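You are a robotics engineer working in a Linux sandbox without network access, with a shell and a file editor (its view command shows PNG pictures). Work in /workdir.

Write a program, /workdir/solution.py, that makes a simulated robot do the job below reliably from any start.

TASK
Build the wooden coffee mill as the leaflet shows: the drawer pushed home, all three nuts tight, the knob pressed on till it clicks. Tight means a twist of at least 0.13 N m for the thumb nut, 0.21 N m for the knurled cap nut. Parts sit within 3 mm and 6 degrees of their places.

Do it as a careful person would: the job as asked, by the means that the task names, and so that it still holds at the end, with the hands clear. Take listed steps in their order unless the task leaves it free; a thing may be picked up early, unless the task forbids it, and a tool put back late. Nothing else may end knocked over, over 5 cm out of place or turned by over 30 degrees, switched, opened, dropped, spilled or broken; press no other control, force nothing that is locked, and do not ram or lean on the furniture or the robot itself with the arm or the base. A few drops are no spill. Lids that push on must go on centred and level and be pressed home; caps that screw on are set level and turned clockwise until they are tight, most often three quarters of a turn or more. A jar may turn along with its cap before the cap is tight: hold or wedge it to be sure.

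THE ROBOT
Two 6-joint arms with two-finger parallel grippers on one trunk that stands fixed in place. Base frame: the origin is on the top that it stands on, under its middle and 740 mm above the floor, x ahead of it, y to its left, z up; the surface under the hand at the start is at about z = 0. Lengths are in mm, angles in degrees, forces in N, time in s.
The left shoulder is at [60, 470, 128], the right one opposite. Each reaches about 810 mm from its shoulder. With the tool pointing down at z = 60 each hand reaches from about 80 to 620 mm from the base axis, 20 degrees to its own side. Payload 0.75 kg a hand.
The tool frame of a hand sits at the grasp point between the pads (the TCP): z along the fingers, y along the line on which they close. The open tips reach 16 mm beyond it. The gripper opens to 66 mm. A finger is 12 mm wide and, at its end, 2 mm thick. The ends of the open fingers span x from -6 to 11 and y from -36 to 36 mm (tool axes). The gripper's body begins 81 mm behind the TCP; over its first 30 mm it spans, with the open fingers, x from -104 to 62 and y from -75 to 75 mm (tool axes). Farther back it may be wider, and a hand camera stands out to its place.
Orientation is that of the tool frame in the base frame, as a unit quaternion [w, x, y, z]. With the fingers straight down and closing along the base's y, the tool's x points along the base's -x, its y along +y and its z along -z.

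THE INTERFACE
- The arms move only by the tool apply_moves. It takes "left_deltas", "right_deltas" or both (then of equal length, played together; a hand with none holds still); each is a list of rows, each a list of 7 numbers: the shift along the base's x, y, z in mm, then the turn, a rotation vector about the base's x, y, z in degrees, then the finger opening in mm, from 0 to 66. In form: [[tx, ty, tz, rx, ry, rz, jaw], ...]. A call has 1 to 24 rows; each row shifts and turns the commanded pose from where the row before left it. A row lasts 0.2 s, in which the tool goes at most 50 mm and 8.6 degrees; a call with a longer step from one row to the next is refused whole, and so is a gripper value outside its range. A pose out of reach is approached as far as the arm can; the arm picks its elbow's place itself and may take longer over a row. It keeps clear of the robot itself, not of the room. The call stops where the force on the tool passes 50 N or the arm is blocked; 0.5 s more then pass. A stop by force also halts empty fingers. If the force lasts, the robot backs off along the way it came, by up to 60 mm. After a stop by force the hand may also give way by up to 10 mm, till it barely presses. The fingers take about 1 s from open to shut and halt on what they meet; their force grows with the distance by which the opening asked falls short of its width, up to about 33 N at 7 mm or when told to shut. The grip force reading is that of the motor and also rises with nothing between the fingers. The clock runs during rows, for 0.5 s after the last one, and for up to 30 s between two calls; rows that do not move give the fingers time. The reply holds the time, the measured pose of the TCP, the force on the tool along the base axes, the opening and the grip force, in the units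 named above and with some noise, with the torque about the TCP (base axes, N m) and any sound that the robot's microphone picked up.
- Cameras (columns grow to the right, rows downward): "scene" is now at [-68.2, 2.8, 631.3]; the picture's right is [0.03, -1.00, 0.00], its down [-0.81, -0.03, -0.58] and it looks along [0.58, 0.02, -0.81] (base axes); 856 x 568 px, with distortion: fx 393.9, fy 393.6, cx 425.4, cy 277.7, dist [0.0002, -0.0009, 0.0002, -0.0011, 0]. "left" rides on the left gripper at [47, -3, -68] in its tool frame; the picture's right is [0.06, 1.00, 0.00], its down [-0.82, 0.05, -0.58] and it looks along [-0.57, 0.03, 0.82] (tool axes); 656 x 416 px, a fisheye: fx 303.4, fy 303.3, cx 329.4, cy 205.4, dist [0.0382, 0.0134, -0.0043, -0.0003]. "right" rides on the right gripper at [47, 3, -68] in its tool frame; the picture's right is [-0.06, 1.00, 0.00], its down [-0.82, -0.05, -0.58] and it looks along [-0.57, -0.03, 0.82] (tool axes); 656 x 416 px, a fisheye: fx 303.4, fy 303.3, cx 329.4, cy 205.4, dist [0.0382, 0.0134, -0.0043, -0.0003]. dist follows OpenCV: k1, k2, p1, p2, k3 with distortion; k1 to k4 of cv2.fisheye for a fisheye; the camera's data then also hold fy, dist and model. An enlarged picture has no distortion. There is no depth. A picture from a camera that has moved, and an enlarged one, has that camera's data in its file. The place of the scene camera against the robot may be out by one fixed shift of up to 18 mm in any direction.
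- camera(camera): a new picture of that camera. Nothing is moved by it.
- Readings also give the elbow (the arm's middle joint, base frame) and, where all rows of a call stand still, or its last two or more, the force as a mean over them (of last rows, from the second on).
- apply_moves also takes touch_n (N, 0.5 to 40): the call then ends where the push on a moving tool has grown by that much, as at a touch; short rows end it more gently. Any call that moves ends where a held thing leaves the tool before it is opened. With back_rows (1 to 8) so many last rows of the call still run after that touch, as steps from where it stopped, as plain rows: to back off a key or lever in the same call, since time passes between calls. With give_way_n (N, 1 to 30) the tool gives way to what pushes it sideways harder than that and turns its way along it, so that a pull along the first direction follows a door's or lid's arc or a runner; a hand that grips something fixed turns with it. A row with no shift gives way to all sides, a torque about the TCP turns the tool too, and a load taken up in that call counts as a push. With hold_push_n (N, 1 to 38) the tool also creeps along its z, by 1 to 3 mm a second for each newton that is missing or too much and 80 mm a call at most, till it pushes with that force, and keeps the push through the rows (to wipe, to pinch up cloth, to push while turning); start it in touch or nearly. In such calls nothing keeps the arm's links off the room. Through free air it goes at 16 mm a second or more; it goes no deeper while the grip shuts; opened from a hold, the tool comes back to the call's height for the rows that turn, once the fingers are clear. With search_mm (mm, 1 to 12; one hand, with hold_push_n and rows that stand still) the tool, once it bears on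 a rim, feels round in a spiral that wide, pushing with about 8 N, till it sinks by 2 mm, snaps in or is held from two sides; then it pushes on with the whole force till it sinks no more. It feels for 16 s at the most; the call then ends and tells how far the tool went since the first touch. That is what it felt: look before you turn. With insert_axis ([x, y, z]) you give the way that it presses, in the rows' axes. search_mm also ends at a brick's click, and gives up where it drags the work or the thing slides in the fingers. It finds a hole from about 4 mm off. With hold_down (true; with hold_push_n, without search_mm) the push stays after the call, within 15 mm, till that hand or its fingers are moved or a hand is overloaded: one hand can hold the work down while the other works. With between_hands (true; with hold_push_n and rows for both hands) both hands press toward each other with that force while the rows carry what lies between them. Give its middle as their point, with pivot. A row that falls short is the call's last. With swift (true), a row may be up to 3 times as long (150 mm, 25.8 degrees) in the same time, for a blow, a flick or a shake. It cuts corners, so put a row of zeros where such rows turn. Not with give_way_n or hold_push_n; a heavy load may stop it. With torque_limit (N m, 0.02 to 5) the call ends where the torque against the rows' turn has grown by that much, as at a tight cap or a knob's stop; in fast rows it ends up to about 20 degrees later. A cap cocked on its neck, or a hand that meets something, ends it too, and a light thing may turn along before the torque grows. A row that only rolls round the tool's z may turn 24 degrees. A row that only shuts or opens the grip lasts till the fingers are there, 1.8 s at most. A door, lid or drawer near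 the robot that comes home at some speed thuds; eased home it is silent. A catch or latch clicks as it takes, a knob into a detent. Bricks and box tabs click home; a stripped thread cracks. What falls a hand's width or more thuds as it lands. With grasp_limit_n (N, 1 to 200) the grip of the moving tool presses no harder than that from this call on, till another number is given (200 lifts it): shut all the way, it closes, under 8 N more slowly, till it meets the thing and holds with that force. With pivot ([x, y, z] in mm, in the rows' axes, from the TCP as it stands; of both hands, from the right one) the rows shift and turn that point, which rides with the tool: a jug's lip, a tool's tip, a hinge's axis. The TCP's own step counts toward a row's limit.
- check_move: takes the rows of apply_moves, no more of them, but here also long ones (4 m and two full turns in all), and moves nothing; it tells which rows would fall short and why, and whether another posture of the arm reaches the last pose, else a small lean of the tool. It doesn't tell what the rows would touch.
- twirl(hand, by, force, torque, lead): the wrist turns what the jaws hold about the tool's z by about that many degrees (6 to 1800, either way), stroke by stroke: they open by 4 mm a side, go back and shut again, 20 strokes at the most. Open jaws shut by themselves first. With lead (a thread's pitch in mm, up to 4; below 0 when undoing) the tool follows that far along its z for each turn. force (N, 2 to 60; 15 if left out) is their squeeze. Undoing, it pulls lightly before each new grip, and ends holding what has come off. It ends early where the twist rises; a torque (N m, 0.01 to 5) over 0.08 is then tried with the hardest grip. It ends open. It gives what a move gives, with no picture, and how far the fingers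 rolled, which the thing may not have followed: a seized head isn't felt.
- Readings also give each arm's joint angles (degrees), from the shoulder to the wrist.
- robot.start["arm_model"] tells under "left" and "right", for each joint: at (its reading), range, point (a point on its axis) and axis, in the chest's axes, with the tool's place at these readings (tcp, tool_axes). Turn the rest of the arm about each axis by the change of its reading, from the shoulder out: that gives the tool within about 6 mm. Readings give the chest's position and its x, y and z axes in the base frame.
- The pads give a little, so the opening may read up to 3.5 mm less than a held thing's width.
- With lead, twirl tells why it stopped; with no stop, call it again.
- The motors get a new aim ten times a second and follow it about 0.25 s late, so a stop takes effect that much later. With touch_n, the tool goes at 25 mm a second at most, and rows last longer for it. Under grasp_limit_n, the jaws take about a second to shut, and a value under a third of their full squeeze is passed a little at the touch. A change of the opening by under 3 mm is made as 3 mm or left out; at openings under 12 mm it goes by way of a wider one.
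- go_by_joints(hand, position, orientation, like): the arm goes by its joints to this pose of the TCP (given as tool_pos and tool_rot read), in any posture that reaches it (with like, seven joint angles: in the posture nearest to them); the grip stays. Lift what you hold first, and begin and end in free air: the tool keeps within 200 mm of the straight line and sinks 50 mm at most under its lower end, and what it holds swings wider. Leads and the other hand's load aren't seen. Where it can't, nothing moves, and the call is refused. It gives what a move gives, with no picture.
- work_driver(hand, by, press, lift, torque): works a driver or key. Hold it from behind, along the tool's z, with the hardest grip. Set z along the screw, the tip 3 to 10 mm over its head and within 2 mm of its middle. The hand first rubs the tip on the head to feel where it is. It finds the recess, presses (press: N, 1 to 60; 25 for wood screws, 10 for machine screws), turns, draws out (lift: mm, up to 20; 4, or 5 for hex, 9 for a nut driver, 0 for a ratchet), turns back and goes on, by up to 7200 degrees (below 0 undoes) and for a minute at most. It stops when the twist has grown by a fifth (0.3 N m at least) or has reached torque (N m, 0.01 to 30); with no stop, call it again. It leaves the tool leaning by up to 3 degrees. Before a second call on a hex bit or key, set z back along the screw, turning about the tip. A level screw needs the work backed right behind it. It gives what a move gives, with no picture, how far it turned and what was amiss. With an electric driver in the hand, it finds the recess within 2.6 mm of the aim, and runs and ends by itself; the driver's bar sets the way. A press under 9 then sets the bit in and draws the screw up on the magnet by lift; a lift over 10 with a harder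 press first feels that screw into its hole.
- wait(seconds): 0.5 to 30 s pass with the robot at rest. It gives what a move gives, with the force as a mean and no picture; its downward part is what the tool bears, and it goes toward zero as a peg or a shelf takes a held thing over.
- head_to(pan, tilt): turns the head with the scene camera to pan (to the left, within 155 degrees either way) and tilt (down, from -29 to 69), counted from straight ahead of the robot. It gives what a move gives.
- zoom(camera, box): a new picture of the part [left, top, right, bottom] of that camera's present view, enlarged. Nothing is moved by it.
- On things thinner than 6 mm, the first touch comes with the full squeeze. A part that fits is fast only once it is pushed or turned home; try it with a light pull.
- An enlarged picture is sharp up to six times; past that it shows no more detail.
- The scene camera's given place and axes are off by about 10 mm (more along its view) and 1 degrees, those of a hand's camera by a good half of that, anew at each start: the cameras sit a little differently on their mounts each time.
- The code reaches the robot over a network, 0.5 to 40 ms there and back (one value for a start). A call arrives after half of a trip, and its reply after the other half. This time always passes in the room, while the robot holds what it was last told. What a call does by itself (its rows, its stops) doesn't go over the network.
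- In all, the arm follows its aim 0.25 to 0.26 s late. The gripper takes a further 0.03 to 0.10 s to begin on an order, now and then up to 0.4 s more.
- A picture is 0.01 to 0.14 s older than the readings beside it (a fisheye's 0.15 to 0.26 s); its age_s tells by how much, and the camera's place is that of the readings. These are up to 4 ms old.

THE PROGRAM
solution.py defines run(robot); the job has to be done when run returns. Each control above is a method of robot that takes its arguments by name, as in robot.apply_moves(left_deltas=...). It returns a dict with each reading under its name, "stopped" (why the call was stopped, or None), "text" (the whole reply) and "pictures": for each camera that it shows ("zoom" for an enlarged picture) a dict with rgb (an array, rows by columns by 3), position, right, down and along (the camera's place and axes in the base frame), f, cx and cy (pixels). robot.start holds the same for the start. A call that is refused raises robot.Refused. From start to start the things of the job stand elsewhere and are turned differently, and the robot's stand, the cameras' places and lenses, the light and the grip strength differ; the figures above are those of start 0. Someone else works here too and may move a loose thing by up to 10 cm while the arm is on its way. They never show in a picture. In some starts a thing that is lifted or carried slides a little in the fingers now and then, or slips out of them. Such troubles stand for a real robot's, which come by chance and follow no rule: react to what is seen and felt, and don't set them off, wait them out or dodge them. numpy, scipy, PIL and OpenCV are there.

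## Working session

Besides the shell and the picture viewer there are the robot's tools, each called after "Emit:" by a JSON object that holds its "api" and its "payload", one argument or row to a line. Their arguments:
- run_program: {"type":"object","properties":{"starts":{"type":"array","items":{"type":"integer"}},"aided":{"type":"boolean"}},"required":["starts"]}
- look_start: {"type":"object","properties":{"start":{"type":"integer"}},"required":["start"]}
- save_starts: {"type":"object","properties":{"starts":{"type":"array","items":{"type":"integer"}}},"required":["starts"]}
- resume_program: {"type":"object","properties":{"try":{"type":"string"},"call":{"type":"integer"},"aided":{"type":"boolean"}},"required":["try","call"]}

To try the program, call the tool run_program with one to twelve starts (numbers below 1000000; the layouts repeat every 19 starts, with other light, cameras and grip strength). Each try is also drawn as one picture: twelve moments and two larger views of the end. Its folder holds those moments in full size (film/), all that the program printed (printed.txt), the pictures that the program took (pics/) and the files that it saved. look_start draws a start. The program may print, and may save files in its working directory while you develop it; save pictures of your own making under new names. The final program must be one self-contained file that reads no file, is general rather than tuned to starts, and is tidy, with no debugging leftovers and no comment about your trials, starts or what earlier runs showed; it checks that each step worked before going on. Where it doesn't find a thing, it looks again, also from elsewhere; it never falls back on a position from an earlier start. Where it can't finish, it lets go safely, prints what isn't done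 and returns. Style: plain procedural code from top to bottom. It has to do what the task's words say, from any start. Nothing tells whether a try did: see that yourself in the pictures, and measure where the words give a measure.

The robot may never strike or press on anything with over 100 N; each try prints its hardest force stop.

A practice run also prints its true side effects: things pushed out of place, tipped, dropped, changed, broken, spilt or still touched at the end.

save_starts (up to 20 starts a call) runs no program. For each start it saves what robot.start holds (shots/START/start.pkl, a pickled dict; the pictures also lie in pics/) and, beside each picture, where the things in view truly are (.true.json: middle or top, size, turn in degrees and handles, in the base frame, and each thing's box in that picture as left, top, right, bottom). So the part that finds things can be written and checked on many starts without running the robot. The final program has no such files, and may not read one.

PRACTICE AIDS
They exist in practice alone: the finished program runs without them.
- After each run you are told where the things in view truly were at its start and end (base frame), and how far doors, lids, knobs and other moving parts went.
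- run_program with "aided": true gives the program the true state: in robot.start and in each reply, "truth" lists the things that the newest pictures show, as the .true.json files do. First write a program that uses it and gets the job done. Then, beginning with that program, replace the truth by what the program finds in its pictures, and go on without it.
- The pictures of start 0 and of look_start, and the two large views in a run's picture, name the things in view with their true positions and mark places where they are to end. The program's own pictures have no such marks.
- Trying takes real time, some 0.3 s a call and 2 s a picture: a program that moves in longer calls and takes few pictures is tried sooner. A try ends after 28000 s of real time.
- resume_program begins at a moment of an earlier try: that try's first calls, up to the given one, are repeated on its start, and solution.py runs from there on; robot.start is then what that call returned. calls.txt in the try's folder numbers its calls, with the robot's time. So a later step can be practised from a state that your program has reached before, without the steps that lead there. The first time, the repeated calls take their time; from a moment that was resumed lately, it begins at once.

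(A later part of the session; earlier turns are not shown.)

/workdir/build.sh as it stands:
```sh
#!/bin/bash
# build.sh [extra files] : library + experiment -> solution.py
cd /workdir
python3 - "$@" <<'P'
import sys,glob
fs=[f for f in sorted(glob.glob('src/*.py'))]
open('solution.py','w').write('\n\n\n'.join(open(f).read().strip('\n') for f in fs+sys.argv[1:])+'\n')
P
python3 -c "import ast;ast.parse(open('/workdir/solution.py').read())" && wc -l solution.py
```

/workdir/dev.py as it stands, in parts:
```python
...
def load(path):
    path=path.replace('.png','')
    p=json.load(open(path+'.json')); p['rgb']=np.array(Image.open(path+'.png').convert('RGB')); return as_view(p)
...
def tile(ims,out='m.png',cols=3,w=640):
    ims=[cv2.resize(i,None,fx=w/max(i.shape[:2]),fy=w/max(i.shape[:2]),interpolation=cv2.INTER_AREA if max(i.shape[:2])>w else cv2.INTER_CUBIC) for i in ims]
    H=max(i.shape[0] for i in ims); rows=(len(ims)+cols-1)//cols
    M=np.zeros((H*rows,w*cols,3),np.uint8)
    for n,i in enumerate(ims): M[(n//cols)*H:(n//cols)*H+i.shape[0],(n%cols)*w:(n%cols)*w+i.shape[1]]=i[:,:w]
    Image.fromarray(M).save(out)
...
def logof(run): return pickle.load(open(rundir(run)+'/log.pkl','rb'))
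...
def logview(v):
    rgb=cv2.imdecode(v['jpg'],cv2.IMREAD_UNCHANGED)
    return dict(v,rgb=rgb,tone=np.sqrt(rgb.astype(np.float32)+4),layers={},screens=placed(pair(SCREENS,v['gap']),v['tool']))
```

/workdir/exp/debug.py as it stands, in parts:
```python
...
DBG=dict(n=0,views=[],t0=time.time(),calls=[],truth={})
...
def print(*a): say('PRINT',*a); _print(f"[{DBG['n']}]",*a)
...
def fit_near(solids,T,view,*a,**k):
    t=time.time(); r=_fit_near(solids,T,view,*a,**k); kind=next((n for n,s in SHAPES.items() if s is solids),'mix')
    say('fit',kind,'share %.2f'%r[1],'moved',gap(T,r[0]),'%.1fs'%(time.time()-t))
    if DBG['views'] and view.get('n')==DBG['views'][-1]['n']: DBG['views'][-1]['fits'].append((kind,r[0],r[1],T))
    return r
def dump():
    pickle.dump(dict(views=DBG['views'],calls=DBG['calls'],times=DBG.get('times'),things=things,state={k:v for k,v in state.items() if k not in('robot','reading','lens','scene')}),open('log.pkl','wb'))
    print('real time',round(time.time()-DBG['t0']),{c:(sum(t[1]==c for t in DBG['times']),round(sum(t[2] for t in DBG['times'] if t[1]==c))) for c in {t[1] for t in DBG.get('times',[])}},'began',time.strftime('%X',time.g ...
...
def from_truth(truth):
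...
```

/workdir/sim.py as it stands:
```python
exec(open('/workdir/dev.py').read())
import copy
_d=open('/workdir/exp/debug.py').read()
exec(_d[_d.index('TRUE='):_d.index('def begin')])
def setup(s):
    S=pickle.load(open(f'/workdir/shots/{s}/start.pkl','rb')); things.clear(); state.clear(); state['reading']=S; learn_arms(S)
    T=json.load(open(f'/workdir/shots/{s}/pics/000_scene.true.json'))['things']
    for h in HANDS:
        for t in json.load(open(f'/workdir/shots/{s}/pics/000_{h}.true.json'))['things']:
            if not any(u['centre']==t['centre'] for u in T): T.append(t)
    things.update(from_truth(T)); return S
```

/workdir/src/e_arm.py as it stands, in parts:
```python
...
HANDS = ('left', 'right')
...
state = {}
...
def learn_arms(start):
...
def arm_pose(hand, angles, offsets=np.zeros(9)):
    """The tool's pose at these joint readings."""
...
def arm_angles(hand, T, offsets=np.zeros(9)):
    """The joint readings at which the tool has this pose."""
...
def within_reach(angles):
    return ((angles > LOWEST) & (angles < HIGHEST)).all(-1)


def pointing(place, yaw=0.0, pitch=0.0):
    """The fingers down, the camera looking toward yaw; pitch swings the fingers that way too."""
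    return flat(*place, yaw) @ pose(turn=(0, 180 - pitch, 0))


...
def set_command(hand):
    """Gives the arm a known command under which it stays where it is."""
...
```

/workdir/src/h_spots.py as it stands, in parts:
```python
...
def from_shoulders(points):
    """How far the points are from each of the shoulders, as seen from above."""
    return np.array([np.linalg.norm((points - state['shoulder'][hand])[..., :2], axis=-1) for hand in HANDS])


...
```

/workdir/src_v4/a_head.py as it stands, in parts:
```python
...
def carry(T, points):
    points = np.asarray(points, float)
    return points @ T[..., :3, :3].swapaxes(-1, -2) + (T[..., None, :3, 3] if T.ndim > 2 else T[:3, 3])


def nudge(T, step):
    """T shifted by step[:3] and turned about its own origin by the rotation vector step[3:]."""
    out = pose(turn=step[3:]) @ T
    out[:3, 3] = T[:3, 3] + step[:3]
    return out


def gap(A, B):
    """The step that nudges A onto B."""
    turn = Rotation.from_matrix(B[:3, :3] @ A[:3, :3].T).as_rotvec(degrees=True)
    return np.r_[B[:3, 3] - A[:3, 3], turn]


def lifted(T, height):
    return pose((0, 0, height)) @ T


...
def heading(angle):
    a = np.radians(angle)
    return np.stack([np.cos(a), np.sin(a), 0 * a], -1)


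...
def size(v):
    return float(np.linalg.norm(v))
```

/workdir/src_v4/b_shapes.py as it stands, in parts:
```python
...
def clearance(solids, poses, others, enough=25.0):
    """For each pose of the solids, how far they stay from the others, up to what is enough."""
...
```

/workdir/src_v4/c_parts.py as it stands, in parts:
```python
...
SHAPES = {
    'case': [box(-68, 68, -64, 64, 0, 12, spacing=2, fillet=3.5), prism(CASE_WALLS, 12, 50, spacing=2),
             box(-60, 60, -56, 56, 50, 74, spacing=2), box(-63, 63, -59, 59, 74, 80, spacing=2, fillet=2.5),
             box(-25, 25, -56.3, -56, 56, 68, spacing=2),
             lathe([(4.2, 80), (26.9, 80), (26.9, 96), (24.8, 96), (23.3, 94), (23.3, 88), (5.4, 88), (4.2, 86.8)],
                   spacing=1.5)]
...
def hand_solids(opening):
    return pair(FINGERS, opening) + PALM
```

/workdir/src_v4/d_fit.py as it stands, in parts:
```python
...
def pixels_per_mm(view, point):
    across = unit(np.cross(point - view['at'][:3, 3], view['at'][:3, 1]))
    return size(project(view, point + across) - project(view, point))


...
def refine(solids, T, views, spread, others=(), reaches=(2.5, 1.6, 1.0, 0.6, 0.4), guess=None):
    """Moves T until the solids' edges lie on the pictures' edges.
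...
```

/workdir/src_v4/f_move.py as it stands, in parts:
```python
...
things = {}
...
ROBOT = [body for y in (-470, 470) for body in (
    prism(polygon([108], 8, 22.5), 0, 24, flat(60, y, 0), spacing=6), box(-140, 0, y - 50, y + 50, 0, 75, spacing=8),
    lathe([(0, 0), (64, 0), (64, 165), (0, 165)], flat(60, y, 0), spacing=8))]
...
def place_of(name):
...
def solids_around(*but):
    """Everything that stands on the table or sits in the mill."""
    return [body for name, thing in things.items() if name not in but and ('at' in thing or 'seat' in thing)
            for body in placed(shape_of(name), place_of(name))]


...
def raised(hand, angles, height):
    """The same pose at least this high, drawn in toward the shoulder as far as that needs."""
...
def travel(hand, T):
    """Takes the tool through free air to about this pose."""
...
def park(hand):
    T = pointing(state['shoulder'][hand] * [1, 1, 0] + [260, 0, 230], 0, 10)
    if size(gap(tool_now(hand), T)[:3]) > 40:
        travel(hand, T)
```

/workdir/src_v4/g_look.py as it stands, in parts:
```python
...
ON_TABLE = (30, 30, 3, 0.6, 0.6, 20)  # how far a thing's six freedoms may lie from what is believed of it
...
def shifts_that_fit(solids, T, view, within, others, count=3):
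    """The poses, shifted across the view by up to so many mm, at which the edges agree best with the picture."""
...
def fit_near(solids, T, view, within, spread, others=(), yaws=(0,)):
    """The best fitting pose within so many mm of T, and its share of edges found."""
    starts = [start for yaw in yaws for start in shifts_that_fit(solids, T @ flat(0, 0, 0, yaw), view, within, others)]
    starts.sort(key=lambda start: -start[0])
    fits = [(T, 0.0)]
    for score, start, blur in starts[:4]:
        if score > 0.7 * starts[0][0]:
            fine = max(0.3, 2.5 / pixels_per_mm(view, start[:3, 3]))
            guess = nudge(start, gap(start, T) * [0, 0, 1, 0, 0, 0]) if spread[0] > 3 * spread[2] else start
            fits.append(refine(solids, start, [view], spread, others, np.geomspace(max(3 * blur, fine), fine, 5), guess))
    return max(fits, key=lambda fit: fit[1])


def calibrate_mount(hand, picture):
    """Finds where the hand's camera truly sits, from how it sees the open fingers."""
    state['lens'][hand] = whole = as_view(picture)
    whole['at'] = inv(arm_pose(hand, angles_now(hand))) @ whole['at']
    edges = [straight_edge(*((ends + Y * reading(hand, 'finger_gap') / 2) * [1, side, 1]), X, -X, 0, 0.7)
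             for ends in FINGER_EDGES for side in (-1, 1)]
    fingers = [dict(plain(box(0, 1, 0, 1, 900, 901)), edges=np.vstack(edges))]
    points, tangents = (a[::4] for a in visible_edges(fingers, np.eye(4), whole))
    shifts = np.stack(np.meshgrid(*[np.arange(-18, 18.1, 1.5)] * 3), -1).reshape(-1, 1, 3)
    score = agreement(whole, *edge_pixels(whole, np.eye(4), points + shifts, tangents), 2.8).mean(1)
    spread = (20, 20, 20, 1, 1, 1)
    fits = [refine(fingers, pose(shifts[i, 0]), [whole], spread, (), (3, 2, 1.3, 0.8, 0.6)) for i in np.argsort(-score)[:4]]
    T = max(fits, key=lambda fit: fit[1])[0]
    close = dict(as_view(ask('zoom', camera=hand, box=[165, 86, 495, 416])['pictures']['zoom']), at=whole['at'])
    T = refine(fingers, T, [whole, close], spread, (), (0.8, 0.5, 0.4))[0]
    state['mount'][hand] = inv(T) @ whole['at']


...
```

View /workdir/m.png

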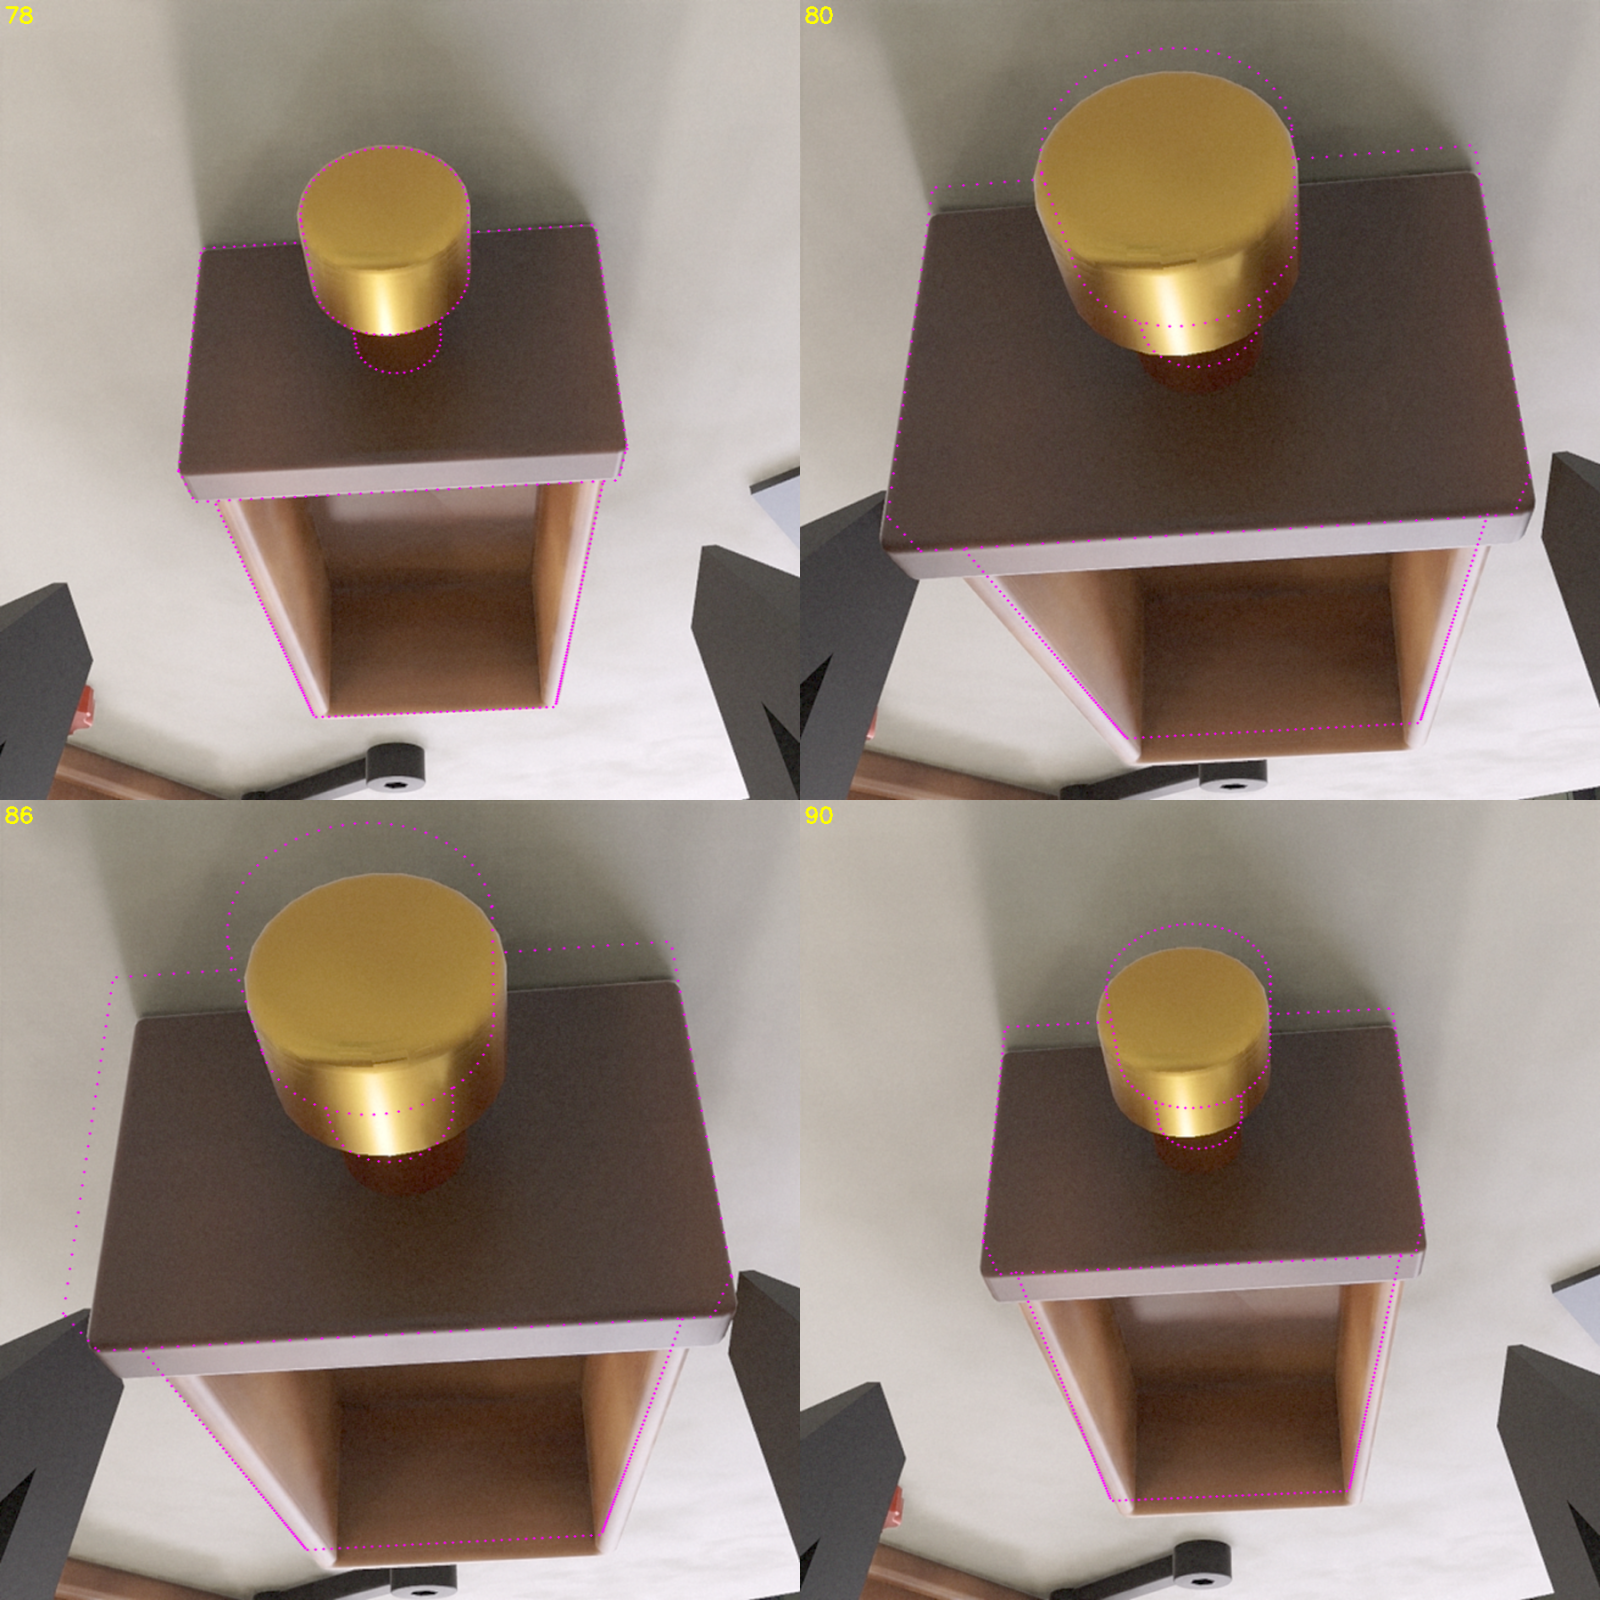

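```bash
cd /workdir && python3 - <<'E'
s=open('src/g_look.py').read()
a=s.index("    fits = [(T, 0.0)]\n"); b=s.index("def calibrate_mount")
s=s[:a]+'''    starts = [(start, wide * blur) for score, start, blur in starts[:4] if score > 0.7 * starts[0][0] for wide in (3, 1.3)]
    fits = []
    for start, reach in starts + [(T, 1.2)]:
        fine = max(0.3, 2.5 / pixels_per_mm(view, start[:3, 3]))
        guess = nudge(start, gap(start, T) * [0, 0, 1, 0, 0, 0]) if spread[0] > 3 * spread[2] else start
        fits.append(refine(solids, start, [view], spread, others, np.geomspace(max(reach, fine), fine, 5), guess))
    return max(fits, key=lambda fit: fit[1])


'''+s[b:]
open('src/g_look.py','w').write(s)
E
cat > an19.py <<'E'
exec(open('dev.py').read())
L=logof('22_17')
for v in L['views']:
    if v['n'] in(78,80,84,86,90):
        V=logview(v); k,T,s,T0=v['fits'][0]; things.clear(); things.update(v['things']); t=time.time()
        w=5 if v['n'] in(80,86) else 20
        print([(round(a,2),gap(T0,b)[:3]) for a,b,c in shifts_that_fit(SHAPES[k],T0,V,w,solids_around(k))])
        r=fit_near(SHAPES[k],T0,V,w,ON_TABLE,solids_around(k)); print(v['n'],s,r[1],gap(T0,r[0]),time.time()-t)
E
python3 an19.py
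cat > exp/e20.py <<'E'
def run(robot):
    state.update(robot=robot,reading=robot.start); learn_arms(robot.start)
    things.update(from_truth(robot.start['truth'])); DBG['verbose']=False
    for hand in HANDS: set_command(hand)
    for hand in HANDS: park(hand)
    rng=np.random.default_rng(int(abs(robot.start['left_tool_pos'][0])*10)); out=[]; t=time.time()
    hand='left'; sh=state['shoulder'][hand]
    while time.time()-t<100:
        if rng.random()<.5: p=sh*[1,1,0]+heading(rng.uniform(-150,20))*rng.uniform(110,290)+Z*rng.choice([15,15,50,90,200])
        else: p=np.array([rng.uniform(-220,200),rng.uniform(-120,260),rng.choice([15,15,50,90,200,260])])
        T=pointing(p,rng.uniform(0,360),rng.choice([0,0,15,-15,30,-30,45])); q=arm_angles(hand,T)
        if not within_reach(q): continue
        P=[state['command'][hand],arm_pose(hand,raised(hand,q,230)),T]
        r=robot.check_move(left_deltas=[[*gap(A,B),45] for A,B in zip(P,P[1:])])
        out.append((T,q,r['text']))
    pickle.dump(out,open('probe.pkl','wb')); print(len(out))
E
./build.sh exp/debug.py exp/e20.py
```

```text
[(np.float64(0.55), array([0.97, 1.43, 0.23])), (np.float64(0.13), array([ -8.36, -14.47,  -2.13])), (np.float64(0.05), array([12.84, 12.4 , -1.02]))]
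78 0.39675746798959716 0.39675746798959716 [-0.19  0.73  0.26 -0.34 -0.59 -0.53] 0.30991411209106445
[(np.float64(0.44), array([ 1.61, -0.3 , -2.62]))]
80 0.16151391423289357 0.32541574655379285 [ 0.01 -0.12  0.18 -0.1   0.08  0.12] 0.3523728847503662
[(np.float64(0.56), array([0.97, 1.43, 0.23])), (np.float64(0.13), array([ -8.37, -14.47,  -2.14])), (np.float64(0.05), array([12.85, 12.39, -1.  ]))]
84 0.39415488214285244 0.39415488214285244 [ 0.    0.81  0.06 -0.33 -0.66 -0.56] 0.2897019386291504
[(np.float64(0.41), array([ 1.65, -0.3 , -2.59]))]
86 0.199531429866031 0.3321611008583949 [-0.23 -0.3   0.29 -0.05  0.07  0.11] 0.3221766948699951
[(np.float64(0.55), array([ 1.84,  0.64, -1.39])), (np.float64(0.12), array([ -8.47, -14.43,  -2.14])), (np.float64(0.05), array([11.49, 10.91, -1.11]))]
90 0.189625098424787 0.3991351580083278 [ 0.    0.8   0.52 -0.38 -0.61 -0.22] 0.2929668426513672
1656 solution.py
```

Emit:
{"api": "run_program", "payload": {
  "starts": [2],
  "aided": true
}}

```text
start 2: the program ran to its end; ended at 27 s after 1213 calls; force stops 0; side effects: none; picture: runs/023_start2/film.png
truly, at the start (base frame, mm): mill case middle [353.0, 4.0, 73.0], turned -104.0 degrees; burr shaft middle [165.0, 131.0, 50.0], turned -166.0 degrees; ring burr middle [410.0, 223.0, 4.0], turned 71.0 degrees; mill hopper middle [357.0, 414.0, 20.0], turned 90.0 degrees; bearing bridge middle [154.0, -39.0, 0.0], turned 97.0 degrees; nylon collar middle [210.0, 58.0, 1.0], turned -100.0 degrees; notched wheel middle [513.0, 77.0, -1.0], turned -146.0 degrees; mill crank middle [339.0, -300.0, 7.0], turned 158.0 degrees; mill drawer middle [103.0, -203.0, 15.0], turned -112.0 degrees; thumb nut middle [534.0, 230.0, 1.0], turned 40.0 degrees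; thumb nut middle [348.0, 243.0, 1.0], turned -163.0 degrees; knurled cap nut middle [534.0, -91.0, 4.0], turned -149.0 degrees; crank knob middle [231.0, -362.0, 9.0], turned -105.0 degrees; shaft block middle [431.0, 149.0, 3.0], turned -88.0 degrees; leaflet middle [671.0, 9.0, 127.0], turned -89.0 degrees
truly, at the end (base frame, mm): mill case middle [353.0, 4.0, 73.0], turned -104.0 degrees; burr shaft middle [165.0, 131.0, 50.0], turned -166.0 degrees; ring burr middle [410.0, 223.0, 4.0], turned 71.0 degrees; mill hopper middle [357.0, 414.0, 20.0], turned 90.0 degrees; bearing bridge middle [154.0, -39.0, 0.0], turned 97.0 degrees; nylon collar middle [210.0, 58.0, 1.0], turned -100.0 degrees; notched wheel middle [513.0, 77.0, -1.0], turned -146.0 degrees; mill crank middle [339.0, -300.0, 7.0], turned 158.0 degrees; mill drawer middle [103.0, -203.0, 15.0], turned -112.0 degrees; thumb nut middle [534.0, 230.0, 1.0], turned 40.0 degrees; thumb nut middle [348.0, 243.0, 1.0], turned -163.0 degrees; knurled cap nut middle [534.0, -91.0, 4.0], turned -149.0 degrees; crank knob middle [231.0, -362.0, 9.0], turned -105.0 degrees; shaft block middle [431.0, 149.0, 3.0], turned -88.0 degrees
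[4] 1209
```

```bash
cd /workdir && cat > an20.py <<'E'
exec(open('sim.py').read())
import re,collections
setup(2); D=pickle.load(open('runs/023_start2/probe.pkl','rb'))
print(collections.Counter(re.sub(r'(?<!row )[-\d.]{2,}','#',d[2])[:150] for d in D).most_common(12))
T=np.array([d[0] for d in D]); Q=np.array([d[1] for d in D]); bad=np.array(['reach' not in d[2][:22] for d in D])
base=T[:,1,3]>0; base=np.linalg.norm(T[:,:2,3]-[60,470],axis=1)<291
for nm,m in(('base',base),('pole',~base)):
    room=clearance(hand_solids(45),T[m],ROBOT,120.)
    print(nm,m.sum(),bad[m].sum(),[(a,int(bad[m][(room>=a)&(room<a+8)].sum()),int(((room>=a)&(room<a+8)).sum())) for a in range(-4,100,8)])
m=(~base)&bad; room=clearance(hand_solids(45),T,ROBOT,120.)
for i in np.flatnonzero(bad&(room>12))[:40]: print(T[i,:3,3].round(),Q[i].round(),round(room[i]),D[i][2][28:130])
E
python3 an20.py
```

```text
[('every row is in reach', 703), ('left hand would fall short: row 1, 2 (row 1: joint 6 at its end (1 is at the shoulder); short by # mm and # degrees; another posture of the arm reache', 176), ("left hand would fall short: row 2 (row 2: the arm would meet the robot's body; short by # mm and # degrees; no clear posture reaches the last pose fro", 167), ('left hand would fall short: row 1, 2 (row 1: joint 6 at its end (1 is at the shoulder); short by # mm and # degrees; no clear posture reaches the last', 74), ("left hand would fall short: row 1, 2 (row 1: the arm would meet the robot's body; short by # mm and # degrees; no clear posture reaches the last pose ", 51), ("left hand would fall short: row 1, 2 (row 1: the arm would meet the robot's body; short by # mm and # degrees; another posture of the arm reaches the ", 31), ("left hand would fall short: row 2 (row 2: the arm would meet the robot's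 body; short by # mm and # degrees; another posture of the arm reaches the las", 3), ('left hand would fall short: row 1, 2 (row 1: joint 5 at its end (1 is at the shoulder); short by # mm and # degrees; no clear posture reaches the last', 2), ('left hand would fall short: row 1, 2 (row 1: joint 5, 6 at its end (1 is at the shoulder); short by # mm and # degrees; another posture of the arm rea', 1), ('left hand would fall short: row 1, 2 (row 1: joint 5 at its end (1 is at the shoulder); short by # mm and # degrees; another posture of the arm reache', 1)]
base 720 273 [(-4, 31, 35), (4, 33, 42), (12, 21, 37), (20, 16, 30), (28, 7, 33), (36, 10, 43), (44, 9, 36), (52, 9, 46), (60, 6, 35), (68, 4, 35), (76, 14, 51), (84, 5, 40), (92, 8, 36)]
pole 489 233 [(-4, 39, 54), (4, 8, 29), (12, 10, 28), (20, 6, 31), (28, 9, 18), (36, 7, 22), (44, 5, 19), (52, 4, 16), (60, 5, 13), (68, 4, 18), (76, 5, 18), (84, 3, 13), (92, 1, 13)]
[-40. 162.  50.] [-100.   19.  107.  -16.   62.  123.] 35 row 1, 2 (row 1: joint 6 at its end (1 is at the shoulder); short by 169.0 mm and 52.0 degrees; anothe
[-26. 260.  90.] [-112.   -7.  125.   -0.   62.   75.] 78 row 1, 2 (row 1: joint 6 at its end (1 is at the shoulder); short by 165.0 mm and 71.0 degrees; anothe
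[ 36. -47. 200.] [-77.  51.  35. -45. 104.  98.] 49 row 1, 2 (row 1: joint 6 at its end (1 is at the shoulder); short by 223.0 mm and 69.0 degrees; anothe
[ 24. 311.  15.] [-103.   -9.  145.   -0.   44.  135.] 19 row 1, 2 (row 1: joint 6 at its end (1 is at the shoulder); short by 74.0 mm and 26.0 degrees; no clea
[-210.   90.   90.] [-109.   30.   93.  -55.   56.  104.] 22 row 1, 2 (row 1: joint 6 at its end (1 is at the shoulder); short by 307.0 mm and 84.0 degrees; anothe
[-154.  117.  200.] [-124.   12.   84.    6.   70.  157.] 62 row 1, 2 (row 1: joint 6 at its end (1 is at the shoulder); short by 122.0 mm and 17.0 degrees; anothe
[ 36. 276.  90.] [-97. -14. 131.  -0.  63.  97.] 50 row 1, 2 (row 1: joint 6 at its end (1 is at the shoulder); short by 118.0 mm and 56.0 degrees; anothe
[-54. 253.  15.] [-123.    0.  139.   14.   28.  143.] 34 row 1, 2 (row 1: joint 6 at its end (1 is at the shoulder); short by 75.0 mm and 15.0 degrees; another
[ 38. 118.  15.] [-101.   20.  113.   20.   40.  107.] 18 row 1, 2 (row 1: joint 6 at its end (1 is at the shoulder); short by 141.0 mm and 43.0 degrees; anothe
[140. 371.  90.] [-39.  -5. 129.  -8.  85. 167.] 40 row 1, 2 (row 1: joint 6 at its end (1 is at the shoulder); short by 26.0 mm and 19.0 degrees; no clea
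[194. 147.  90.] [-73.   9. 110.  14.  51. 128.] 120 row 1, 2 (row 1: joint 6 at its end (1 is at the shoulder); short by 84.0 mm and 37.0 degrees; another
[-200.  105.   90.] [-129.   25.   88.   11.   55.  138.] 87 row 1, 2 (row 1: joint 6 at its end (1 is at the shoulder); short by 192.0 mm and 28.0 degrees; anothe
[-94. 266.  15.] [-127.    9.  127.   -0.   44.  154.] 46 row 1, 2 (row 1: joint 6 at its end (1 is at the shoulder); short by 99.0 mm and 17.0 degrees; another
[-144.  308.   50.] [-142.    4.  123.   -0.   52.  124.] 56 row 1, 2 (row 1: joint 6 at its end (1 is at the shoulder); short by 175.0 mm and 34.0 degrees; anothe
[-194.  -10.   50.] [-118.   54.   46.   -0.   79.  146.] 29 row 1, 2 (row 1: joint 6 at its end (1 is at the shoulder); short by 187.0 mm and 28.0 degrees; anothe
[-150.  226.  200.] [-122.    6.   92.  -15.   85.  102.] 106 row 1, 2 (row 1: joint 6 at its end (1 is at the shoulder); short by 221.0 mm and 58.0 degrees; anothe
[117. 203. 200.] [-74.   4.  93.  -6.  96. 156.] 120 row 1, 2 (row 1: joint 6 at its end (1 is at the shoulder); short by 59.0 mm and 22.0 degrees; another
[-75. 318.  90.] [-127.   -1.  122.   -5.   74.  163.] 59 row 1, 2 (row 1: joint 6 at its end (1 is at the shoulder); short by 80.0 mm and 13.0 degrees; another
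[-42. 316.  90.] [-123.  -16.  132.   -0.   64.   83.] 40 row 1, 2 (row 1: joint 6 at its end (1 is at the shoulder); short by 146.0 mm and 57.0 degrees; anothe
[ 86. 220.  15.] [-59.  28. 116. -34.  72. 152.] 98 row 1, 2 (row 1: joint 6 at its end (1 is at the shoulder); short by 98.0 mm and 49.0 degrees; another
[216. 373.  15.] [-64.   1. 144.  40.  50.  47.] 20 row 2 (row 2: the arm would meet the robot's body; short by 47.0 mm and 0.0 degrees; no clear posture 
[-120.  142.   15.] [-127.   29.  100.   18.   55.   69.] 81 row 1, 2 (row 1: joint 6 at its end (1 is at the shoulder); short by 254.0 mm and 72.0 degrees; anothe
[-198.   23.   15.] [-123.   43.   75.   12.   50.  137.] 55 row 1, 2 (row 1: joint 6 at its end (1 is at the shoulder); short by 207.0 mm and 29.0 degrees; anothe
[-36. 211.  90.] [-110.    2.  116.   -0.   61.  163.] 99 row 1, 2 (row 1: joint 6 at its end (1 is at the shoulder); short by 65.0 mm and 13.0 degrees; another
[131. 299. 200.] [-68. -22. 114.  -0.  88. 135.] 89 row 1, 2 (row 1: joint 6 at its end (1 is at the shoulder); short by 58.0 mm and 35.0 degrees; another
[-189.   94.   15.] [-128.   28.  107.   32.   20.  131.] 88 row 1, 2 (row 1: joint 6 at its end (1 is at the shoulder); short by 128.0 mm and 17.0 degrees; anothe
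[116.  49.  50.] [-82.  31.  86.  -0.  62. 167.] 30 row 1, 2 (row 1: joint 6 at its end (1 is at the shoulder); short by 58.0 mm and 14.0 degrees; another
[-111.  -82.   15.] [-107.   66.   31.    0.   83.   -3.] 15 row 1, 2 (row 1: the arm would meet the robot's body; short by 74.0 mm and 12.0 degrees; no clear post
[182.  55.  15.] [-74.  36.  86.  -0.  58. 143.] 59 row 1, 2 (row 1: joint 6 at its end (1 is at the shoulder); short by 104.0 mm and 33.0 degrees; anothe
[-161.  236.  200.] [-108.   -4.  111.  -48.   71.   96.] 117 row 1, 2 (row 1: joint 6 at its end (1 is at the shoulder); short by 229.0 mm and 74.0 degrees; anothe
[-140.  -12.   15.] [-122.   43.   81.   36.   44.  102.] 29 row 1, 2 (row 1: joint 6 at its end (1 is at the shoulder); short by 235.0 mm and 42.0 degrees; anothe
[138. 190.  90.] [-60.  18. 103. -22.  81. 141.] 120 row 1, 2 (row 1: joint 6 at its end (1 is at the shoulder); short by 92.0 mm and 46.0 degrees; another
[ 51. 251.  15.] [-117.   11.  132.   34.   55.   42.] 56 row 1, 2 (row 1: joint 6 at its end (1 is at the shoulder); short by 143.0 mm and 72.0 degrees; anothe
[-47. 111.  90.] [-118.    9.  114.   34.   40.  110.] 52 row 1, 2 (row 1: joint 6 at its end (1 is at the shoulder); short by 140.0 mm and 31.0 degrees; anothe
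[216. 454.  15.] [ -6. -10. 146.  -0.  44.  49.] 13 row 2 (row 2: the arm would meet the robot's body; short by 59.0 mm and 0.0 degrees; no clear posture 
[-59. 346.  90.] [-127.   -8.  128.   -6.   74.  158.] 38 row 1, 2 (row 1: joint 6 at its end (1 is at the shoulder); short by 83.0 mm and 16.0 degrees; another
[ 74. 199.  15.] [-93.   5. 133.  16.  30. 135.] 62 row 1, 2 (row 1: joint 6 at its end (1 is at the shoulder); short by 67.0 mm and 22.0 degrees; another
[-139.  324.  200.] [-144.  -10.  105.   -0.   84.  145.] 120 row 1, 2 (row 1: joint 6 at its end (1 is at the shoulder); short by 141.0 mm and 20.0 degrees; anothe
[159. 156.  90.] [-55.  31.  91. -30.  93. 143.] 120 row 1, 2 (row 1: joint 6 at its end (1 is at the shoulder); short by 97.0 mm and 47.0 degrees; another
[ 46. 315.  50.] [-124.   -2.  136.   24.   68. -145.] 22 row 2 (row 2: the arm would meet the robot's body; short by 32.0 mm and 0.0 degrees; no clear posture 
```

```bash
cd /workdir && cat > an20.py <<'E'
exec(open('sim.py').read())
import re,collections
setup(2); D=[d for d in pickle.load(open('runs/023_start2/probe.pkl','rb')) if 'joint' not in d[2]]
T=np.array([d[0] for d in D]); Q=np.array([d[1] for d in D]); bad=np.array(['body' in d[2] for d in D]); row1=np.array(['row 1' in d[2] for d in D])
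r=np.linalg.norm(T[:,:2,3]-[60,470],axis=1); base=np.linalg.norm(T[:,:2,3]-[-40,0],axis=1)>r-20
room=clearance(hand_solids(45),T,ROBOT,120.)
for nm,m in(('base',base&~row1),('pole',~base&~row1),('pole1',~base)):
    print(nm,m.sum(),bad[m].sum(),[(a,int(bad[m][(room[m]>=a)&(room[m]<a+8)].sum()),int(((room[m]>=a)&(room[m]<a+8)).sum())) for a in range(-4,100,8)])
def segd(P,a,b):
    t=np.clip((P-a)@(b-a)/((b-a)@(b-a)),0,1); return np.linalg.norm(P-a-t[...,None]*(b-a),axis=-1)
for nm,m in(('base',base),('pole',~base)):
    B=np.array([lifted(d[0],float(re.search(r'short by ([\d.]+)',d[2])[1])) for d,k in zip(D,m&bad&~row1) if k and size(gap(d[0],arm_pose('left',raised('left',d[1],230)))[:2])<1])
    ok=T[m&~bad]; print(nm,len(B),len(ok))
    print(np.percentile(clearance(hand_solids(45),B,ROBOT,120.),[0,10,25,50,75,90,100]))
    def model(x,T):
        a,b=x[:3],x[3:6]; S=x[6:].reshape(-1,4); P=np.vstack([S[:,:3],S[:,:3]*[1,-1,1]])
        return (segd(carry(T,P),a,b)-np.tile(S[:,3],2)).min(1)
    x0=np.r_[[60,470,0,60,470,128] if nm=='base' else [0,0,40,-150,0,480],[0,0,0,90],[0,40,-90,110],[-70,0,-110,100],[40,0,-80,100],[0,0,-200,110]].astype(float)
    f=lambda x:np.r_[model(x,B)/2,np.minimum(model(x,ok),0),(x-x0)/30]
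    x=optimize.least_squares(f,x0,loss='soft_l1').x; print(x[:6],x[6:].reshape(-1,4),np.percentile(model(x,B),[0,10,50,90,100]),(model(x,ok)<0).sum(), (model(x,T[m&bad])>0).sum())
E
python3 an20.py
```

```text
base 529 131 [(-4, 24, 27), (4, 28, 36), (12, 11, 27), (20, 11, 24), (28, 1, 27), (36, 0, 30), (44, 0, 27), (52, 0, 33), (60, 0, 29), (68, 0, 26), (76, 0, 29), (84, 0, 25), (92, 0, 21)]
pole 344 39 [(-4, 16, 32), (4, 1, 23), (12, 0, 18), (20, 0, 26), (28, 0, 9), (36, 0, 18), (44, 0, 14), (52, 0, 16), (60, 0, 8), (68, 0, 19), (76, 0, 21), (84, 0, 20), (92, 0, 19)]
pole1 426 121 [(-4, 29, 45), (4, 4, 26), (12, 3, 21), (20, 1, 27), (28, 1, 10), (36, 2, 20), (44, 0, 14), (52, 1, 17), (60, 0, 8), (68, 0, 19), (76, 0, 21), (84, 0, 20), (92, 0, 19)]
base 131 398
[-32.34 -11.22  -4.01   4.96  17.38  28.26  38.5 ]
[ 64.83 471.79  31.72  29.97 491.82  58.12] [[   4.01   23.74    5.83  125.01]
 [  -1.8    45.48  -52.46  144.64]
 [ -69.03   17.76 -130.26  145.6 ]
 [  27.04  -20.06  -35.12  127.23]
 [   0.      0.   -200.    110.  ]] [-18.56  -8.82   0.79   9.73  29.62] 8 5
pole 30 305
[-11.16  -6.2   -2.48   1.44   6.66   9.33  17.76]
[  15.6    13.6    46.27 -133.86  -21.54  487.6 ] [[   0.3   -33.83  -18.61   46.36]
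 [   1.86   43.24  -93.58   53.25]
 [ -89.71    1.84 -119.87   47.63]
 [ -16.64  -36.35  -85.75   24.73]
 [  -6.12   -0.   -166.16   65.39]] [-8.62 -2.53  0.11  5.26 11.23] 3 49
```

```bash
cd /workdir && cat > exp/e20.py <<'E'
import re
def run(robot):
    state.update(robot=robot,reading=robot.start); learn_arms(robot.start)
    things.update(from_truth(robot.start['truth'])); DBG['verbose']=False
    for hand in HANDS: set_command(hand)
    out=[]; hand='left'; sh=state['shoulder'][hand]
    park('right'); travel(hand,pointing(sh*[1,1,0]+heading(-55)*250+230*Z,-55))
    for br in (-20,-55,-90):
      for far in (135,155,175,200):
        for yaw in (-150,-120,-90,-60,-30,0,30,60,90,120,150):
          for pitch in (0,15,-15,30,-30):
            T=pointing(sh*[1,1,0]+heading(br)*far+5*Z,br+yaw,pitch); q=arm_angles(hand,T)
            P=[state['command'][hand],lifted(T,200),T]
            r=robot.check_move(left_deltas=[[*gap(A,B),40] for A,B in zip(P,P[1:])])
            out.append((T,q,r['text'],br,far,yaw,pitch))
    pickle.dump(out,open('probe.pkl','wb')); print(len(out))
E
./build.sh exp/debug.py exp/e20.py; python3 - <<'E'
exec(open('/workdir/sim.py').read())
for s in range(19):
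    setup(s); print(s,[(n,round(from_shoulders(place_of(n)[:3,3]).min())) for n in things if from_shoulders(place_of(n)[:3,3]).min()<235],end=' ')
E
```

```text
1656 solution.py
0 [('crank', 230)] 1 [('cap nut', 212), ('knob', 182)] 2 [('knob', 189)] 3 [('hopper', 193), ('drawer', 205)] 4 [('collar', 152)] 5 [('thumb nut 1', 152)] 6 [('bridge', 158), ('drawer', 159)] 7 [('drawer', 224)] 8 [('hopper', 195), ('collar', 178), ('crank', 187)] 9 [('shaft', 202)] 10 [] 11 [('crank', 235), ('thumb nut 1', 177)] 12 [('thumb nut 2', 153)] 13 [('drawer', 219)] 14 [('ring', 226), ('hopper', 201), ('bridge', 184)] 15 [('hopper', 219), ('drawer', 178)] 16 [('ring', 187), ('bridge', 202)] 17 [] 18 [('shaft', 201), ('ring', 143), ('hopper', 234)] 
```

Emit:
{"api": "run_program", "payload": {
  "starts": [2],
  "aided": true
}}

```text
start 2: the program ran to its end; ended at 18 s after 664 calls; force stops 0; side effects: none; picture: runs/024_start2/film.png
truly, at the start (base frame, mm): mill case middle [353.0, 4.0, 73.0], turned -104.0 degrees; burr shaft middle [165.0, 131.0, 50.0], turned -166.0 degrees; ring burr middle [410.0, 223.0, 4.0], turned 71.0 degrees; mill hopper middle [357.0, 414.0, 20.0], turned 90.0 degrees; bearing bridge middle [154.0, -39.0, 0.0], turned 97.0 degrees; nylon collar middle [210.0, 58.0, 1.0], turned -100.0 degrees; notched wheel middle [513.0, 77.0, -1.0], turned -146.0 degrees; mill crank middle [339.0, -300.0, 7.0], turned 158.0 degrees; mill drawer middle [103.0, -203.0, 15.0], turned -112.0 degrees; thumb nut middle [534.0, 230.0, 1.0], turned 40.0 degrees; thumb nut middle [348.0, 243.0, 1.0], turned -163.0 degrees; knurled cap nut middle [534.0, -91.0, 4.0], turned -149.0 degrees; crank knob middle [231.0, -362.0, 9.0],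 turned -105.0 degrees; shaft block middle [431.0, 149.0, 3.0], turned -88.0 degrees; leaflet middle [671.0, 9.0, 127.0], turned -89.0 degrees
truly, at the end (base frame, mm): mill case middle [353.0, 4.0, 73.0], turned -104.0 degrees; burr shaft middle [165.0, 131.0, 50.0], turned -166.0 degrees; ring burr middle [410.0, 223.0, 4.0], turned 71.0 degrees; mill hopper middle [357.0, 414.0, 20.0], turned 90.0 degrees; bearing bridge middle [154.0, -39.0, 0.0], turned 97.0 degrees; nylon collar middle [210.0, 58.0, 1.0], turned -100.0 degrees; notched wheel middle [513.0, 77.0, -1.0], turned -146.0 degrees; mill crank middle [339.0, -300.0, 7.0], turned 158.0 degrees; mill drawer middle [103.0, -203.0, 15.0], turned -112.0 degrees; thumb nut middle [534.0, 230.0, 1.0], turned 40.0 degrees; thumb nut middle [348.0, 243.0, 1.0], turned -163.0 degrees; knurled cap nut middle [534.0, -91.0, 4.0], turned -149.0 degrees; crank knob middle [231.0, -362.0, 9.0], turned -105.0 degrees; shaft block middle [431.0, 149.0, 3.0], turned -88.0 degrees
[4] 660
```

```bash
cd /workdir && cat > an21.py <<'E'
import pickle,re
D=pickle.load(open('runs/024_start2/probe.pkl','rb'))
def c(t):
    if 'every' in t: return '  .'
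    s=float(re.search(r'short by ([\d.]+)',t)[1])
    return '  J' if 'joint' in t else ' r1' if 'row 1' in t else '%3d'%s
for br in(-20,-55,-90):
  for far in(135,155,175,200):
    print(br,far,' |'.join(''.join(c(d[2]) for d in D if d[3:5]==(br,far) and d[6]==p) for p in(-30,-15,0,15,30)))
E
python3 an21.py
```

```text
-20 135  94 91 96 97 97  . 91 94 94 95  J | 66 95 98 98 98  . 94 94 94 96  J | 56 95 97 98 98 35 76 94 94 96  J | 34 97 99100100 56 80 97 96 97  J |  . 97100 99 97 79105 97 96 99  J
-20 155  75 77 88 82  .  .  .  . 73 83  J | 42 74 86 94  .  .  . 73 73 83  J |  . 71 85 90 48 10  9 77 75 82  J |  . 63 83 90 69 29 51 79 77 82  J |  . 51 86 87 76 65 64 82 80 82  J
-20 175  53 63 35  .  .  .  .  .  8 67  J | 17 54 30  .  .  .  .  .  8 58  J |  . 35 39 50  .  .  . 32  5 45  J |  .  . 33 57 47 27 25 48 11  .  J |  .  . 20 66 59 46 50 61 22  .  J
-20 200  47 24  .  .  .  .  .  .  . 23  J | 13  .  .  .  .  .  .  .  .  .  J |  .  .  .  .  .  .  .  .  .  .  J |  .  .  .  .  .  .  .  .  .  .  J |  .  .  . 27 11 43  . 21  .  .  J
-55 135 103 94 93 96 89  . 96 96 93 86 92 | 86 94 95 98 95  . 98 98 95 87 71 | 92 94 93 97 74 41 98 98 93 94 58 | 93 96 96100 80 65100100 96 94 32 | 94 96 96100 83 81105100 97 95  .
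-55 155  77 76 75  .  .  .  . 81 80 74 77 | 63 74 77 66  .  .  . 83 79 69 54 | 52 68 80 70  9 11 48 84 78 59  6 |  . 61 81 79 49 31 69 86 75 53  . |  . 61 84 83 62 69 73 88 74  .  .
-55 175  64 60  .  .  .  .  .  . 22 60 59 | 40 50  5  .  .  .  .  . 11 49 19 |  . 27  5 36  .  3  . 43  5  3  . |  .  . 13 52 25 27 43 56  5  .  . |  .  . 22 65 46 46 57 65  .  .  .
-55 200  53 24  .  .  .  .  .  .  . 22 50 | 19  .  .  .  .  .  .  .  .  . 14 |  .  .  .  .  .  .  .  .  .  .  . |  .  .  .  .  .  9  .  .  .  .  . |  .  .  . 25  . 43 10 25  .  .  .
-90 135   J 92 99 99100  .  .103102 98 87 |  J 95100101100  5 49105103100 84 |  J 98 99 99103 16 71105103101 83 |  J100102102 96 55 77106105103 82 |  J101102102 96 79109101106103 96
-90 155   J 79 79 51  .  .  .  . 75 81 71 |  J 74 75 65  .  .  . 48 73 78 60 |  J 64 71 73 46 16 14 74 76 77 42 |  J 51 69 78 66 32 48 81 81 67  . |  J  . 65 83 76 63 64 82 88 56  .
-90 175   J 65 28  .  .  .  .  .  . 60 55 |  J 51 17  .  .  .  .  . 14 46 16 |  J  . 11  9  .  .  . 39 14 30  . |  J  .  9 42 43 32 31 54 20  .  . |  J  .  5 58 61 51 50 64 31  .  .
-90 200   J 28  .  .  .  .  .  .  .  . 47 |  J  .  .  .  .  .  .  .  .  . 13 |  J  .  .  .  .  .  .  .  .  .  . |  J  .  .  .  .  .  .  .  .  .  . |  J  .  .  . 11 45  . 24  .  .  .
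```

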